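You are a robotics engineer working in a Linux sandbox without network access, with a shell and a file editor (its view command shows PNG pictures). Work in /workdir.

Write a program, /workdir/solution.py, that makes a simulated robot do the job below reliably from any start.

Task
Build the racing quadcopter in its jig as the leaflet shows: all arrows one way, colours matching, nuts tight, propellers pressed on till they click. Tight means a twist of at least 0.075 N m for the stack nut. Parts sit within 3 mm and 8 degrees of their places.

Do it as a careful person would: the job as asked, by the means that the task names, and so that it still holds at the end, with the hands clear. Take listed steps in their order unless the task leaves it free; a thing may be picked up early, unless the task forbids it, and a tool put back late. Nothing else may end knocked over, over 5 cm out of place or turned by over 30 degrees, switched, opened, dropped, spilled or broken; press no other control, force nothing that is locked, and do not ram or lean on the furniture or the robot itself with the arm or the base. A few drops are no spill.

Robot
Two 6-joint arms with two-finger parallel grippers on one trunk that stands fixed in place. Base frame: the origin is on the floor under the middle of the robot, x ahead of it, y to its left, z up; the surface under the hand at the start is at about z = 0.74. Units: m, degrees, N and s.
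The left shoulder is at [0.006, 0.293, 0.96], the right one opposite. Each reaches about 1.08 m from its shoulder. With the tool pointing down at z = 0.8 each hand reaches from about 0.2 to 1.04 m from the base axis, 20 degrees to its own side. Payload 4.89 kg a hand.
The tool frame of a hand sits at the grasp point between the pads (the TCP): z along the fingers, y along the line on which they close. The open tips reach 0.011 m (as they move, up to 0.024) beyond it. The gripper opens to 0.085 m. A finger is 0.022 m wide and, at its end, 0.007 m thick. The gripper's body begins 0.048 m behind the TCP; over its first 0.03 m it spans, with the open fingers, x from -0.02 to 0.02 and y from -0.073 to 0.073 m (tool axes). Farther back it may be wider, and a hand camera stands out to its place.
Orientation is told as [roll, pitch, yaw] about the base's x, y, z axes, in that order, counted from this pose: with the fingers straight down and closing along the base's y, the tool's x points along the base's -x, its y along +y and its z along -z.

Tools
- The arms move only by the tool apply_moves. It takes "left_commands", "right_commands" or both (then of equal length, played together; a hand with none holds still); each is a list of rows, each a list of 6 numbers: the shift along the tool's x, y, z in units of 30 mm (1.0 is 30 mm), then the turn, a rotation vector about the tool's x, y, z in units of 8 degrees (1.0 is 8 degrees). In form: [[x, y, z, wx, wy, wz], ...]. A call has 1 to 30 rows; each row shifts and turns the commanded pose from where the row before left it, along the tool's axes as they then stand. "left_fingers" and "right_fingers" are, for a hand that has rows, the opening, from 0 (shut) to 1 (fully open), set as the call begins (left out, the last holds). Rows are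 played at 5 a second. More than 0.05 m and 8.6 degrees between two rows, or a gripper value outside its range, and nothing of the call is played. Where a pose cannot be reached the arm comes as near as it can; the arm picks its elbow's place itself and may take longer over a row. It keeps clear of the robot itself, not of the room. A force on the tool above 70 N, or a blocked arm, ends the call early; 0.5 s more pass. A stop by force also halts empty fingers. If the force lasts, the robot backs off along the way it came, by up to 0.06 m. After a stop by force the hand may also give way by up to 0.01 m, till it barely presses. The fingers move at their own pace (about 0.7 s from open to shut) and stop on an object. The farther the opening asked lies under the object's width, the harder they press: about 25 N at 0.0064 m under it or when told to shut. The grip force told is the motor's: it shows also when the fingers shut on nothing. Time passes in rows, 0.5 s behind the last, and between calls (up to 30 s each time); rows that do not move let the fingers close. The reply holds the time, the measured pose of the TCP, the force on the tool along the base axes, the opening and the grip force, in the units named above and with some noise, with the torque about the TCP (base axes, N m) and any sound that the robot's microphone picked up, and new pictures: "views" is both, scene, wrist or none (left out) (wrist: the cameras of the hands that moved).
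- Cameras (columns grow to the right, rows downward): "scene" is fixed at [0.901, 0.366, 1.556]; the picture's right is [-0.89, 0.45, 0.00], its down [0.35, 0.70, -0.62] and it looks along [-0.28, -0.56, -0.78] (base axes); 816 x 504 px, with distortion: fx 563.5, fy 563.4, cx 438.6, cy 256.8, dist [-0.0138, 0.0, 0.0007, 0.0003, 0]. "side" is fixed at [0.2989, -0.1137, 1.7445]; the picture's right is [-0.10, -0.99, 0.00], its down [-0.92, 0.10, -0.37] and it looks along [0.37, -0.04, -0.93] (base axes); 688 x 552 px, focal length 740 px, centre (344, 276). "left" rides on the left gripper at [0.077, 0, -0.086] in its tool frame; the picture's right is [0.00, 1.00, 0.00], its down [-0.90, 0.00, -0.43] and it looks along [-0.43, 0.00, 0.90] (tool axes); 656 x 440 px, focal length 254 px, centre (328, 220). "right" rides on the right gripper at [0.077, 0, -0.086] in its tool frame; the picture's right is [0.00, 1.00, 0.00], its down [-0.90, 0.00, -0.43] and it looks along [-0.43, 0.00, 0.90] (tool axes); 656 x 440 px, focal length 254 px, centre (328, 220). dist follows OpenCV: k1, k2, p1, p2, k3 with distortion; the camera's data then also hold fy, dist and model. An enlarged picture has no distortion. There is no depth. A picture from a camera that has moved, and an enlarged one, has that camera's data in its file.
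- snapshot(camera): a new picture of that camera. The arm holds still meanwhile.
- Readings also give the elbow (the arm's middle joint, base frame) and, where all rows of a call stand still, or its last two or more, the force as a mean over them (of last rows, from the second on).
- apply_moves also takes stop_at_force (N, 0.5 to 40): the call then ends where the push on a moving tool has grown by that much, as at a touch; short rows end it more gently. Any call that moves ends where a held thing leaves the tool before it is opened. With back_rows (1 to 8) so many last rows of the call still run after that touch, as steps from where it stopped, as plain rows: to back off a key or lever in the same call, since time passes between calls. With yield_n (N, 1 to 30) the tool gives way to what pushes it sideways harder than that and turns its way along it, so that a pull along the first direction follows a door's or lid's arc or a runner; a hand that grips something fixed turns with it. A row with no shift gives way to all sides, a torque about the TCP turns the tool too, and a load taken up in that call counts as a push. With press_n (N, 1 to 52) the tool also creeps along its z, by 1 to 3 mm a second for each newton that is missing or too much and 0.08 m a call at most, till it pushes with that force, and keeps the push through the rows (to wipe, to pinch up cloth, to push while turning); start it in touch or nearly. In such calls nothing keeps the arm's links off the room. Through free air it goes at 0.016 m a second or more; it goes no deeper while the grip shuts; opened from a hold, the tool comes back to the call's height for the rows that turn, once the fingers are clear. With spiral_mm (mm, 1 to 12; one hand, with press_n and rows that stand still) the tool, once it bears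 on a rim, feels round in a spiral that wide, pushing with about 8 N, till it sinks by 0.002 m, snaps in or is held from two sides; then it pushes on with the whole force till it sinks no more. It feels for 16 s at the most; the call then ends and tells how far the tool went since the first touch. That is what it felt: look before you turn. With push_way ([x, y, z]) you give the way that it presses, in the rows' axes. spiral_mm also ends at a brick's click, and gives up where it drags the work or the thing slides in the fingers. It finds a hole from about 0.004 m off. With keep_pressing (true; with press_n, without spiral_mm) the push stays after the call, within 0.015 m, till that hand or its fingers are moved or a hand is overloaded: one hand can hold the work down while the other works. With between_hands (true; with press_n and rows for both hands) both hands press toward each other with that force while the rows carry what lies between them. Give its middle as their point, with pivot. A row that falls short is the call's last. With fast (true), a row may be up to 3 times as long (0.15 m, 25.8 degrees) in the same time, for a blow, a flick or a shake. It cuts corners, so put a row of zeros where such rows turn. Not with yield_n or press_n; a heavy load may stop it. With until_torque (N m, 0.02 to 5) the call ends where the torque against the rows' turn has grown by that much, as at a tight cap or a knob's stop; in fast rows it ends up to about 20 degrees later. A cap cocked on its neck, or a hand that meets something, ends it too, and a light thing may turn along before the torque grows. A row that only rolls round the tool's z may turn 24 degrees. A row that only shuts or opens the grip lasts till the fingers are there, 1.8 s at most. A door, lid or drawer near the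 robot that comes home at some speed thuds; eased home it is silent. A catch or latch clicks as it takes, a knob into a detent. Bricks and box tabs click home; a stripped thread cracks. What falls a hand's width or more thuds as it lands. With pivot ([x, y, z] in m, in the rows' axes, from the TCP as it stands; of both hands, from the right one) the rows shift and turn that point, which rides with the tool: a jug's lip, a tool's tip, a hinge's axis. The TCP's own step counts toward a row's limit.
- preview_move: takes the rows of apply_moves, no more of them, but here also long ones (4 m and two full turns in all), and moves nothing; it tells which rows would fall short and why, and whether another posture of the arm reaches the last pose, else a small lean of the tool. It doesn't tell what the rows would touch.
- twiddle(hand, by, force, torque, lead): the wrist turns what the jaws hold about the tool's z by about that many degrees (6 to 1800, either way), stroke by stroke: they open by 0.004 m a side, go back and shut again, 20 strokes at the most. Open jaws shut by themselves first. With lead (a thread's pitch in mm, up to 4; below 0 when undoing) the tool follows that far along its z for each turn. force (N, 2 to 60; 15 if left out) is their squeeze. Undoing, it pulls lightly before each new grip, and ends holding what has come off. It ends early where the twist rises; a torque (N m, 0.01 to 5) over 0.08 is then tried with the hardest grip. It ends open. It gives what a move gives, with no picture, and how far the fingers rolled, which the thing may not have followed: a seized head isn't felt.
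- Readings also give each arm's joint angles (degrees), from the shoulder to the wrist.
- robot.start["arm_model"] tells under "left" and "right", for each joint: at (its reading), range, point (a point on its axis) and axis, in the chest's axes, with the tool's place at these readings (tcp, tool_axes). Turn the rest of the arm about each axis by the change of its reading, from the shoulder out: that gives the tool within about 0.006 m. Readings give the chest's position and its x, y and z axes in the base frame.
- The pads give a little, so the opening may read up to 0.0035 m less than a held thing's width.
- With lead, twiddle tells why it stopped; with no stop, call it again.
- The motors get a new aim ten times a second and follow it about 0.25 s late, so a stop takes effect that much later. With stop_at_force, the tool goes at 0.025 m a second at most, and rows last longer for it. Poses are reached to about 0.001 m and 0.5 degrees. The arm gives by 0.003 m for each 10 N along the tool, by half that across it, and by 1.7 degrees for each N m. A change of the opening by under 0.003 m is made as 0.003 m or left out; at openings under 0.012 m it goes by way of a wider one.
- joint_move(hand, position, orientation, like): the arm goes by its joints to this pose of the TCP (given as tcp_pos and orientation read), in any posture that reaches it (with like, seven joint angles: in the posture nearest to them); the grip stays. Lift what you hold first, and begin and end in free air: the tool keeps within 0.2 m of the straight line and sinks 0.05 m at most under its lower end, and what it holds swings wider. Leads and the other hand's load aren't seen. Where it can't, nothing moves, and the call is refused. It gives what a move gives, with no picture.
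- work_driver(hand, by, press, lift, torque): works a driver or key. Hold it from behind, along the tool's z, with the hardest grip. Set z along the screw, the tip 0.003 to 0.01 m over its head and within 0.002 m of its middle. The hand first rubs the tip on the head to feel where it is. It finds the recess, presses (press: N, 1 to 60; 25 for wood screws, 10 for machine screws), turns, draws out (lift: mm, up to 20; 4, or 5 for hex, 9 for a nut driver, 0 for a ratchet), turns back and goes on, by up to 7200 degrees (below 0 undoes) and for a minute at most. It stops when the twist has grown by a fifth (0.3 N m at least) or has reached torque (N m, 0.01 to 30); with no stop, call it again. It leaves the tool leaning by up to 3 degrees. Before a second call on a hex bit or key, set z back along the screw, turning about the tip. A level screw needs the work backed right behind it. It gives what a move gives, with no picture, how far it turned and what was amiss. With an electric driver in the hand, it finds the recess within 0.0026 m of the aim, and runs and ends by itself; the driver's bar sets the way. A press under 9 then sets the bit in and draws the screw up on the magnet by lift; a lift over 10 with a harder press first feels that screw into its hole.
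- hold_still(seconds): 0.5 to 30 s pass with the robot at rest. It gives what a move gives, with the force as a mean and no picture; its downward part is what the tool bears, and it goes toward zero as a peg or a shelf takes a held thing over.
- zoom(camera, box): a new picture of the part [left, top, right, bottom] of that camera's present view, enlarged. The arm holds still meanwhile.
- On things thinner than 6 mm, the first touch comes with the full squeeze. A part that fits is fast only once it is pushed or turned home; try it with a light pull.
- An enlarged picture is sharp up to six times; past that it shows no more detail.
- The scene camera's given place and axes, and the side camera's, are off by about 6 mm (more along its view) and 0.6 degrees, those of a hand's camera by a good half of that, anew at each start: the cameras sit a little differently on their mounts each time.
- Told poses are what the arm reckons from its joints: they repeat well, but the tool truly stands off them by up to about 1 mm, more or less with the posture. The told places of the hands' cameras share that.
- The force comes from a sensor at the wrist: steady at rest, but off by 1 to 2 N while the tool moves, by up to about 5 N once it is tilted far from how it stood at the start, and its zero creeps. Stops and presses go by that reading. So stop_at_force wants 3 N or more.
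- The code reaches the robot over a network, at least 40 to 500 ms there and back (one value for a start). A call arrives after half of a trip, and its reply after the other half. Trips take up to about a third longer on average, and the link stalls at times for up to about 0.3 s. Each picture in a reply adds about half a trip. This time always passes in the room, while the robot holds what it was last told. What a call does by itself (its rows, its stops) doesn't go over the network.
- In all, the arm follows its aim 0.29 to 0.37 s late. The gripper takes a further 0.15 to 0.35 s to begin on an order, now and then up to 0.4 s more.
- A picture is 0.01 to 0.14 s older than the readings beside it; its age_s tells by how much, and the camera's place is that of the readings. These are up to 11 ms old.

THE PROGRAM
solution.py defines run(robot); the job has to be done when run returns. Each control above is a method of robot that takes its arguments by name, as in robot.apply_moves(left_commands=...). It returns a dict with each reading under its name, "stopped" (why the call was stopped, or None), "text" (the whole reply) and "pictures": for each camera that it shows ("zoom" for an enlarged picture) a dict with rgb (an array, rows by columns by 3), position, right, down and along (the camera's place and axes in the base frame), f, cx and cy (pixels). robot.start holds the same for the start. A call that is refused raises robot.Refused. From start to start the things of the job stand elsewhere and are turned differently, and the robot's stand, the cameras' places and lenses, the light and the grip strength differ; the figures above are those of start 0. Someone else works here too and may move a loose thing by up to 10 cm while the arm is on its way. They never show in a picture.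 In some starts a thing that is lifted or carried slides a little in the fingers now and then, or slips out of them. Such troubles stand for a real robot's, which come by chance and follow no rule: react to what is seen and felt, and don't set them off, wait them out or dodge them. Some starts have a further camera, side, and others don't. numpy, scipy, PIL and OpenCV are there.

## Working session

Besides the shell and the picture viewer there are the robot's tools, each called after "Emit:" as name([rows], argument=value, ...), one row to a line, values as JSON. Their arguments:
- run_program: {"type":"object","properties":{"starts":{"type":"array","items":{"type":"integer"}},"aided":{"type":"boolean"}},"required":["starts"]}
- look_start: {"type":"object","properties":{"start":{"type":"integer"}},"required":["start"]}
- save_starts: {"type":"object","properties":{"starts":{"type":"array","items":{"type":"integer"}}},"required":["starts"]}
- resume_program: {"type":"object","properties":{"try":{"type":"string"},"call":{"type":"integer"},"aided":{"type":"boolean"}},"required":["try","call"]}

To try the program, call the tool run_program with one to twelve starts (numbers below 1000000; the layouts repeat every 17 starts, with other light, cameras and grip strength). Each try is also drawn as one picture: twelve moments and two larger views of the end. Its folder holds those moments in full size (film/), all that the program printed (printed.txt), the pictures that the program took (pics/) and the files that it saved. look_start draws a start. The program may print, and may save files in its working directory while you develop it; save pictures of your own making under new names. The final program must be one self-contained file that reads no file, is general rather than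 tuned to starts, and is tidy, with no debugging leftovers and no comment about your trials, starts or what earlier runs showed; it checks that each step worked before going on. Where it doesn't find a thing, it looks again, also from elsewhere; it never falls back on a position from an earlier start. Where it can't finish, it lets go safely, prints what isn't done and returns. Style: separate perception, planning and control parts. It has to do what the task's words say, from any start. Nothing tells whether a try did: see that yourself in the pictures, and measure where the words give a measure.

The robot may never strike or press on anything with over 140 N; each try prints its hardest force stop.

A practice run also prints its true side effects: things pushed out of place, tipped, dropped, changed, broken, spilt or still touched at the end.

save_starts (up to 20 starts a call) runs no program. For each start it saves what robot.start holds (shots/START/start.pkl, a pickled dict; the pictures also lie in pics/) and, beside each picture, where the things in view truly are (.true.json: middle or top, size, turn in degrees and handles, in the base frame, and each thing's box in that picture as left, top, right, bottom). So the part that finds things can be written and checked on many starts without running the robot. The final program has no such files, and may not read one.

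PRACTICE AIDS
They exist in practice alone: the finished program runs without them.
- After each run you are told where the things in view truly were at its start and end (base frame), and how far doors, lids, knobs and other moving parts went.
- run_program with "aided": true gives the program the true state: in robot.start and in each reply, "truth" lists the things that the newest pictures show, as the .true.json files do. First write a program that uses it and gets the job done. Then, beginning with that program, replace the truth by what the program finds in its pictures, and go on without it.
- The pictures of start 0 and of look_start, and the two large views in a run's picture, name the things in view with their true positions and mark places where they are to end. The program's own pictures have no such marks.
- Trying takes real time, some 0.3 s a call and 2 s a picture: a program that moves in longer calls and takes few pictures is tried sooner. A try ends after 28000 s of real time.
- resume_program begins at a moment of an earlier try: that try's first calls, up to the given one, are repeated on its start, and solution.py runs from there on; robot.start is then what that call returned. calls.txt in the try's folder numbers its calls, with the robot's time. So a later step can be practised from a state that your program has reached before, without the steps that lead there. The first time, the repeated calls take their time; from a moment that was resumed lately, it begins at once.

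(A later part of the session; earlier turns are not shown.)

View /workdir/runs/034_start122/film.png

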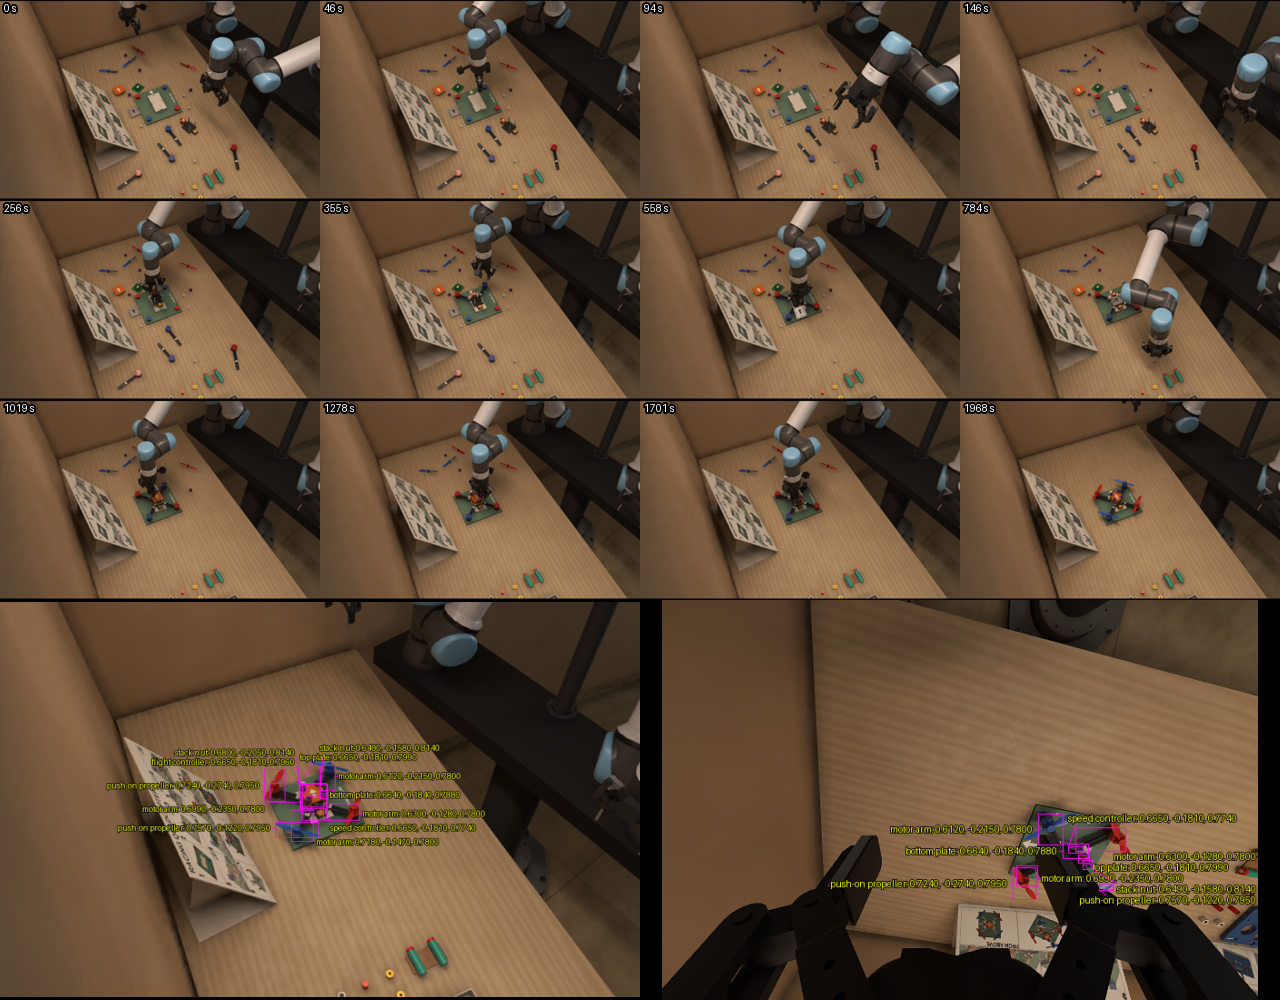

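```bash
cd /workdir; cat src/00_head.py src/10_geometry.py src/20_outline.py src/47_stray.py
```

```text
"""Builds the racing quadcopter in its jig, step by step as the leaflet shows.

The hand cameras are calibrated on the jig and survey the table. The right hand fits every
part; a part that it cannot take as it lies is first moved to a free spot by either hand.
Parts are found by fitting their outlines to the edges in the pictures.
"""
import contextlib
import copy
import itertools
import math
from collections import namedtuple
from functools import cached_property, lru_cache

import cv2
import numpy as np
from scipy.spatial.transform import Rotation
# ======================================================================================
# Geometry: poses are 4 x 4 matrices, lengths are in mm and angles in degrees
# ======================================================================================

def pose(x=0.0, y=0.0, z=0.0, yaw=0.0):
    c, s = math.cos(math.radians(yaw)), math.sin(math.radians(yaw))
    return np.array([[c, -s, 0, x], [s, c, 0, y], [0, 0, 1, z], [0, 0, 0, 1.0]])


def nudge(step):
    """The pose of a shift (first three numbers) and a rotation vector (last three)."""
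    result = np.eye(4)
    result[:3, :3] = cv2.Rodrigues(np.radians(np.asarray(step[3:], float)))[0]
    result[:3, 3] = step[:3]
    return result


def leaning(angle):
    return nudge([0.0, 0.0, 0.0, 0.0, angle, 0.0])


def step_of(frame):
    """The inverse of nudge."""
    turn = Rotation.from_matrix(frame[:3, :3]).as_rotvec(degrees=True)
    return np.concatenate([frame[:3, 3], turn])


def inverse(frame):
    result = np.eye(4)
    result[:3, :3] = frame[:3, :3].T
    result[:3, 3] = -frame[:3, :3].T @ frame[:3, 3]
    return result


def apply(frame, points):
    return np.asarray(points, float) @ frame[:3, :3].T + frame[:3, 3]


def yaw_of(frame):
    return math.degrees(math.atan2(frame[1, 0] - frame[0, 1], frame[0, 0] + frame[1, 1]))


def tilt_of(frame):
    return math.degrees(math.acos(np.clip(frame[2, 2], -1, 1)))


def wrap(angle):
    return (angle + 180.0) % 360.0 - 180.0


def raised(frame, height):
    return pose(z=height) @ frame


def levelled(frame, z):
    return pose(frame[0, 3], frame[1, 3], z, yaw_of(frame))


def apart(a, b):
    """The level distance between two poses."""
    return float(np.hypot(*(a[:2, 3] - b[:2, 3])))


def unit(vectors):
    return vectors / np.maximum(np.linalg.norm(vectors, axis=-1, keepdims=True), 1e-9)


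def spiral(count):
    """Points spread evenly over a level disc of radius one, from its middle outward."""
    turns, radii = 2.4 * np.arange(count), np.sqrt(np.linspace(0.0, 1.0, count))
    return np.stack([radii * np.cos(turns), radii * np.sin(turns), np.zeros(count)], 1)
# ======================================================================================
# Outlines: the edges of a thing that show in a picture
# ======================================================================================

LIGHTER, EITHER, DARKER = 1, 0, -1      # the inside of an edge, against its outside
NEAR, ALWAYS, FAR = 1, 0, -1            # on which side of the thing an edge shows, seen from above
ABOVE, BELOW = 2, -2                    # edges on a face that is seen from above, or from below
FAINT_EDGE = 0.025

Edges = namedtuple("Edges", "points tangents shade side")


def edges_of(points, tangents, shade, side):
    count = len(points)
    return Edges(np.asarray(points, float), unit(np.asarray(tangents, float)),
                 np.full(count, float(shade)), np.full(count, float(side)))


def joined(pieces):
    return Edges(*(np.concatenate(column) for column in zip(*pieces)))


def line(start, end, shade=EITHER, side=ABOVE, gap=2.0):
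    """A straight edge, with the inside on its left."""
    start, end = np.asarray(start, float), np.asarray(end, float)
    count = max(2, round(np.linalg.norm(end - start) / gap))
    points = start + np.outer((np.arange(count) + 1.0) / (count + 1.0), end - start)
    return edges_of(points, np.tile(end - start, (count, 1)), shade, side)


def polygon(corners, z, shade=EITHER, side=ABOVE, gap=2.0):
    return joined([line((*a, z), (*b, z), shade, side, gap)
                   for a, b in zip(corners, [*corners[1:], corners[0]])])


def rectangle(x0, x1, half_width, z, shade=EITHER, side=ABOVE, gap=2.0, trim=0.0):
    y = half_width
    ends = [((x0 + trim, -y), (x1 - trim, -y)), ((x1, trim - y), (x1, y - trim)),
            ((x1 - trim, y), (x0 + trim, y)), ((x0, y - trim), (x0, trim - y))]
    return joined([line((*a, z), (*b, z), shade, side, gap) for a, b in ends])


def arrow(tail, neck, tip, shaft, head, z, shade, gap=1.5):
    return polygon([(tail, -shaft), (neck, -shaft), (neck, -head), (tip, 0), (neck, head),
                    (neck, shaft), (tail, shaft)], z, shade, gap=gap)


def circle(x, y, z, radius, shade=EITHER, side=ABOVE, count=20):
    turn = (np.arange(count) + 0.5) * 2 * np.pi / count
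    c, s, zero = np.cos(turn), np.sin(turn), np.zeros(count)
    return edges_of(np.stack([x + radius * c, y + radius * s, z + zero], 1),
                    np.stack([-s, c, zero], 1), shade, side)


def moved(edges, frame):
    return edges._replace(points=apply(frame, edges.points),
                          tangents=edges.tangents @ frame[:3, :3].T)


def chain(corners, foot, top, gap=2.0):
    """The edges of an upright wall: its foot where it faces the camera, else its top."""
    return joined([line((*a, z), (*b, z), side=side, gap=gap)
                   for a, b in zip(corners, corners[1:]) for z, side in ((foot, NEAR), (top, FAR))])


def picked(edges, which):
    return Edges(*(column[which] for column in edges))


class Outline:
    """Fixed edges, and upright rods (x, y, radius, foot, top) whose edges move with the view.

    With a shape, the edges that the thing itself hides are left out."""

    def __init__(self, pieces, rods=(), shape=None):
        self.edges, self.rods, self.shape = joined(pieces), list(rods), shape

    def seen(self, view, frame, blinds=()):
        """The edges that the view shows of a thing at frame."""
        eye = apply(inverse(frame), view.frame[:3, 3])
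        pieces = [self.edges]
        for x, y, radius, foot, top in self.rods:
            dy, dx = radius * unit(np.array([eye[0] - x, y - eye[1]]))
            pieces.append(line((x + dx, y + dy, foot), (x + dx, y + dy, top), side=ALWAYS, gap=1.0))
            pieces.append(line((x - dx, y - dy, top), (x - dx, y - dy, foot), side=ALWAYS, gap=1.0))
        edges = joined(pieces)
        to_eye = unit(eye - edges.points)
        facing = (to_eye * np.cross(edges.tangents, [0.0, 0.0, 1.0])).sum(1) * np.sign(to_eye[:, 2])
        keep = np.where(np.abs(edges.side) == ABOVE, to_eye[:, 2] * edges.side > 0.4,
                        (edges.side == ALWAYS) | (facing * edges.side > 0.05))
        if self.shape:
            rays = edges.points + np.geomspace(1.0, 60.0, 14)[:, None, None] * to_eye
            keep &= self.shape(rays).min(0) > -0.3
        return picked(edges, keep & view.shows(apply(frame, edges.points), blinds))
# ======================================================================================
# Perception: locating a stray part, one that has fallen and lies anyhow
# ======================================================================================

DARK_VOTES = (0.6, -0.1)
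STRAY_REACHES = (4.0, 2.8, 2.0, 1.4, 1.0, 0.7, 0.6)
# The rounds of the rough search: poses kept, points scored, and the steps in mm and degrees.
ROUGH_ROUNDS = ((300, 70, 3.5, 12.0), (70, 200, 1.8, 7.0), (24, 600, 0.8, 3.5))


def off_table(view):
    """For each pixel: -1 on the lit table, 1 on other things, and between in what may be shade."""
    bare = bare_table(view)
    light = np.log(view.blurred(1.4).mean(-1) + 6.0)
    usual = light
    for margin in (9.0, 0.1, 0.1):
        weight = (bare & (light > usual - margin)) + 1e-4
        usual = cv2.blur(light * weight, (121, 121)) / cv2.blur(weight, (121, 121))
    return np.where(bare, np.interp(light - usual, (-0.35, -0.12), (0.0, -1.0)), 1.0)


def changes(view, earlier, level, dark_vote):
    """For each pixel: 1 where it differs from an earlier picture, 0 in new shade, else below 0.

    What has got much darker may be a dark part or deep shade; dark_vote is given for that."""
    pixels = np.dstack(np.meshgrid(*(np.arange(size) for size in view.rgb.shape[1::-1])))
    places = earlier.project(view.on_level(pixels, level)).astype(np.float32)
    before = np.log(cv2.remap(earlier.blurred(0.7), places, None, cv2.INTER_LINEAR,
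                              borderMode=cv2.BORDER_REPLICATE) + 10.0)
    now = np.log(view.blurred(0.7) + 10.0)
    now -= np.median(now - before, axis=(0, 1))
    square = np.ones((3, 3))
    nearest = np.clip(now, cv2.erode(before, square), cv2.dilate(before, square))
    change = cv2.blur(now - nearest, (3, 3))
    light, tint = change.mean(-1), change[..., [0, 2]] - change[..., [1]]
    shade = np.clip(tint @ SHADOW_TINT / (SHADOW_TINT @ SHADOW_TINT), 0.0, np.maximum(-light, 0.0))
    painted = np.linalg.norm(tint - shade[..., None] * SHADOW_TINT, axis=-1)
    by_tint = np.interp(painted - 0.2 * np.maximum(-light, 0.0), (0.05, 0.16), (-0.7, 1.0))
    by_light = np.interp(light, (-1.0, -0.5, -0.15, -0.08, 0.08, 0.16),
                         (dark_vote, min(dark_vote, 0.0), -0.1, -0.7, -0.7, 1.0))
    return np.maximum(by_tint, by_light)


def roofs(view, things):
    """For each pixel, the height below which the things hide what lies there."""
    slices = [(thing.frame[2, 3] + z, apply(thing.frame, rim_at(solid, z)))
              for thing in things for solid in thing.kind.body
              for z in np.linspace(solid.foot, solid.top, 4)]
    heights = np.zeros(view.rgb.shape[:2], np.float32)
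    for height, corners in sorted(slices, key=lambda piece: piece[0]):
        if apply(inverse(view.frame), corners)[:, 2].min() > 10.0:
            cv2.fillConvexPoly(heights, np.round(view.project(corners)).astype(np.int32), height)
    return heights


class Evidence:
    """How much the pixels of some pictures speak for a stray; earlier ones show no stray."""

    def __init__(self, room, views, earlier, dark_vote):
        self.room, self.layers = room, []
        self.floor = np.full(room.SHAPE, room.table)
        for jig in (thing for thing in room.things if thing.kind is JIG):
            local = apply(inverse(jig.frame), np.dstack([room.places, self.floor]))
            tops = [solid.top * (beside(solid, local) < -3.0) for solid in JIG.solids]
            self.floor += np.max(tops, axis=0)
        for index, view in enumerate(views):
            pixels = np.dstack(np.meshgrid(*(np.arange(size) for size in view.rgb.shape[1::-1])))
            ground = view.on_level(pixels, room.table)
            votes = off_table(view)
            if earlier:
                changed = changes(view, earlier[index], room.table + 20.0, dark_vote)
                votes = np.where(votes < 1.0, np.minimum(votes, changed), changed)
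                known = silhouettes(view, [thing for thing in room.things if not thing.fixed], 1.0)
            else:
                known = silhouettes(view, room.things, 1.0) | room.clutter[room.cells(ground)]
            votes = np.where(known, np.minimum(votes, 0.0), votes) * view.shows(ground)
            self.layers.append((view, votes.astype(np.float32), roofs(view, room.things)))

    def votes(self, points):
        """For each picture, its camera's place and its votes at these points."""
        for view, votes, roof in self.layers:
            pixels = np.clip(view.project(points) + 0.5, 0, PICTURE_SIZE - 1).astype(np.int32)
            at = pixels[..., 1], pixels[..., 0]
            yield view.frame[:3, 3], votes[at] * (points[..., 2] > roof[at] - 2.0)

    def likely_places(self, middle, half):
        """The places near a point at which the pictures most agree in showing something new."""
        across, heights = np.arange(-half, half, 3.0), self.room.table + np.arange(3.0, 110.0, 3.0)
        grid = np.meshgrid(middle[0] + across, middle[1] + across, heights)
        places = np.stack(grid, -1).reshape(-1, 3)
        total = sum(votes for _, votes in self.votes(places))
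        return places[total > np.clip(np.partition(total, -60)[-60], 0.6, 1.5)]

    def sunk(self, points):
        """How far points lie within the table or the jig, up to 3 mm."""
        return np.clip(self.floor[self.room.cells(points)] - 1.5 - points[..., 2], 0.0, 3.0)

    def score(self, kind, frames, count):
        """For each pose, the area of the part's picture that the pixels bear out (square mm)."""
        points, normals, area = kind.surface
        turns = frames[:, :3, :3].transpose(0, 2, 1)
        points, normals = points[:count] @ turns + frames[:, None, :3, 3], normals[:count] @ turns
        total = -self.sunk(points)
        for eye, votes in self.votes(points):
            facing = normals @ unit(eye - points.mean(1))[..., None]
            total += votes * np.maximum(facing[..., 0], 0.0) / len(self.layers)
        return area * total.mean(1)

    def fill(self, kind, frame):
        """How far the pixels bear out the exact silhouette of a part's body; about one at best."""
        total = 0.0
        for view, votes, roof in self.layers:
            mask = np.zeros(votes.shape, np.uint8)
            for solid in kind.body:
                corners = view.project(apply(frame, rim_at(solid, solid.foot, solid.top)))
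                cv2.fillConvexPoly(mask, cv2.convexHull(np.int32(8 * corners)), 1, shift=3)
            centre = apply(frame, kind.centre)
            total += votes[(mask > 0) & (roof < centre[2] + 4.0)].sum() / view.density(centre) ** 2
        sunk = self.sunk(apply(frame, kind.surface.points)).mean()
        return 4.0 * (total / len(self.layers) / kind.surface.area - sunk)


def turned_about(frames, centre, turns, shifts):
    """The poses, each turned about a point in its own axes and shifted."""
    result = frames.copy()
    result[:, :3, :3] = frames[:, :3, :3] @ turns.as_matrix()
    result[:, :3, 3] += (frames[:, :3, :3] - result[:, :3, :3]) @ centre + shifts
    return result


def distinct(kind, frames, count):
    """The first so many of the poses that are not much the same as one before them."""
    points = kind.surface.points
    axes = np.sqrt(3.0) * np.diag(points.std(0))
    ends = axes @ frames[:, :3, :3].transpose(0, 2, 1)
    spans = np.einsum("nki,nkj->nij", ends, ends).reshape(-1, 9) / axes.max()
    marks = np.hstack([frames[:, :3, :3] @ points.mean(0) + frames[:, :3, 3], spans])
    chosen, free = [], np.ones(len(frames), bool)
    while free.any() and len(chosen) < count:
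        chosen.append(free.argmax())
        free &= np.linalg.norm(marks - marks[chosen[-1]], axis=1) > 2.0 + 0.2 * axes.max()
    return frames[chosen]


def rough_poses(evidence, kind, places):
    """The poses in which a part best fills what is new in the pictures, the best first."""
    chance, count = np.random.default_rng(0), 30000
    turns = Rotation.from_quat(chance.normal(size=(count, 4)))
    frames = turned_about(np.tile(pose(*-kind.centre), (count, 1, 1)), kind.centre, turns,
                          chance.choice(places, count))
    scores = evidence.score(kind, frames, 50)
    for kept, points, shift, turn in ROUGH_ROUNDS:
        frames = distinct(kind, frames[np.argsort(-scores)[:3000]], kept)
        scores = evidence.score(kind, frames, points)
        for _ in range(60):
            size = chance.uniform(0.1, 1.0, (len(frames), 3))
            turns = Rotation.from_rotvec(chance.normal(0, turn * size), degrees=True)
            tried = turned_about(frames, kind.centre, turns, chance.normal(0, shift * size))
            gained = evidence.score(kind, tried, points)
            frames[gained > scores], scores = tried[gained > scores], np.maximum(gained, scores)
    good = np.argsort(-scores)[:np.sum(scores > 0.6 * scores.max())]
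    return distinct(kind, frames[good], 5 if kind.symmetry else 2)


def turned_over(kind, frame):
    return frame @ pose(*kind.centre) @ nudge([0, 0, 0, 180, 0, 0]) @ pose(*-kind.centre)


def lookalikes(kind, frame):
    """The turns of a part about its centre that would leave its silhouette much the same."""
    if kind in MOTOR_ARM.values():
        turns = [leaning(pitch) @ nudge([0, 0, 0, roll, 0, 0])
                 for roll in range(0, 360, 20) for pitch in (0, -5, 5, -10, 10)]
    elif kind.symmetry:
        turns = [pose(yaw=yaw) @ nudge([0, 0, 0, roll, 0, 0])
                 for yaw in range(0, kind.symmetry, 90) for roll in (0, 180)]
    else:
        turns = [np.eye(4), *(pose(yaw=137.5 * index) @ leaning(math.degrees(math.acos(height)))
                              for index, height in enumerate(np.linspace(0.95, -1.0, 24)))]
    return [frame @ pose(*kind.centre) @ turn @ pose(*-kind.centre) for turn in turns]


def lies_at(thing, place):
    """Whether a part lies in a pose, give or take what pictures cannot tell."""
    kind, error = thing.kind, inverse(place) @ thing.frame
    offset = apply(error, kind.centre) - kind.centre
    if np.hypot(*offset[:2]) > 6.0 or abs(offset[2]) > (2.4 if kind.symmetry else 4.0):
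        return False
    if not kind.symmetry:
        return tilt_of(error) < 12.0
    return tilt_of(error) < 2.5 and abs(wrap(yaw_of(error) * 360.0 / kind.symmetry)) < 8.0


def locate(room, kind, views, earlier, middle, half, seats=(), dark_vote=0.0):
    """A part of this kind that is new within half of a point, or None. It may be on a seat."""
    evidence = Evidence(room, views, earlier, dark_vote)
    places = evidence.likely_places(middle, half)
    starts = [other for frame in (rough_poses(evidence, kind, places) if len(places) > 8 else ())
              for other in lookalikes(kind, frame)]
    if not starts and not seats:
        return None
    spread = np.array([3, 3, 3, 8, 8, 8] if kind.symmetry else [1.5, 1.5, 1.5, 20, 20, 0])
    chance, about, blinds, ranked = np.random.default_rng(0), pose(*kind.centre), room.blinds(), []
    full_support = len(kind.all_round.edges.points) * len(views)
    for attempt in range(5):
        starts.sort(key=lambda start: -evidence.score(kind, start[None], 600)[0])
        for start in [*seats, *starts[:24 if kind.symmetry else 40]]:
            fit = refine(views, kind.all_round, start, spread, STRAY_REACHES, blinds, about, 0.7)
            ranked.append((fit.support / full_support + evidence.fill(kind, fit.frame), fit))
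        ranked.sort(key=lambda entry: -entry[0])
        best = ranked[0][1]
        if attempt and best.share > 0.86:
            break
        starts = lookalikes(kind, best.frame) + [
            fit.frame @ about @ nudge(chance.normal(0.0, 0.8 * spread)) @ inverse(about)
            for _, fit in ranked[:4] for _ in range(3)]
    if earlier:
        before = refine(earlier, kind.all_round, best.frame, spread / 6, STRAY_REACHES[3:], blinds,
                        about, 0.7)
        is_new = before.share < best.share - 0.2
    else:
        is_new = evidence.score(kind, best.frame[None], 900)[0] > 0.025 * kind.surface.area
    note("LOCATE", kind.name, f"{f6(best.frame)} tilt {tilt_of(best.frame):.0f} edges {best.support / full_support:.2f} filled {4.0 * evidence.score(kind, best.frame[None], 900)[0] / kind.surface.area:.2f} before {before.share if earlier else 0:.2f}", best)
    if not is_new or best.share < 0.72 or best.support < 0.08 * full_support:
        return None
    same_both_ways = kind is SLEEVE and tilt_of(best.frame) > 90.0
    return Thing(kind, turned_over(kind, best.frame) if same_both_ways else best.frame)


def is_upright(view, kind, frame):
    """Whether a part seen at frame shows its top rather than its underside."""
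    top, underside = (refine([view], kind.all_round, other, [1, 1, 0.1, 0, 0, 1], FINE_REACHES)
                      for other in (frame, turned_over(kind, frame)))
    note("UPRIGHT", kind.name, f"{top.support} {underside.support}")
    return top.support > underside.support - 15
```

```bash
cd /workdir; cat dev/x_drop.py
```

```text
# practice only: lets parts fall at random moments of their carry
_P_DROP=0.25
_D=dict(rng=None,plan=None,done=set())
_put_on=Builder.put_on; _play=Hand.play
def _put(self,seat,turn):
    if _D['rng'] is None: _D['rng']=np.random.default_rng(int(self.link.robot.start['pictures']['scene']['rgb'].sum()))
    n=len(self.fitted); r=_D['rng']
    if n not in _D['done']:
        _D['done'].add(n)
        if r.random()<(_P_DROP if seat.kind not in (NUT,SLEEVE) else .2): _D['plan']=[0 if r.random()<.3 else 1, min(1.,r.uniform(.25,1.3))]
    try: return _put_on(self,seat,turn)
    finally: _D['plan']=None
def _pl(self,steps,opening=None,**o):
    p=_D['plan']
    if p and self.load:
        if p[0]: p[0]-=1
        else:
            _D['plan']=None; k=max(0,round(p[1]*len(steps))-2)
            if k: _play(self,steps[:k])
            thing,frame,width=self.load; self.load=None
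            _play(self,(steps[k:k+3]+[np.zeros(6)]*3)[:3],width+6.)
            thing.frame=self.pose@frame; note('DROP',thing.kind.name,f'{p[1]:.2f}')
            self.move(raised(self.aim,60.)); raise Slip(thing)
    return _play(self,steps,opening,**o)
Builder.put_on=_put; Hand.play=_pl
```

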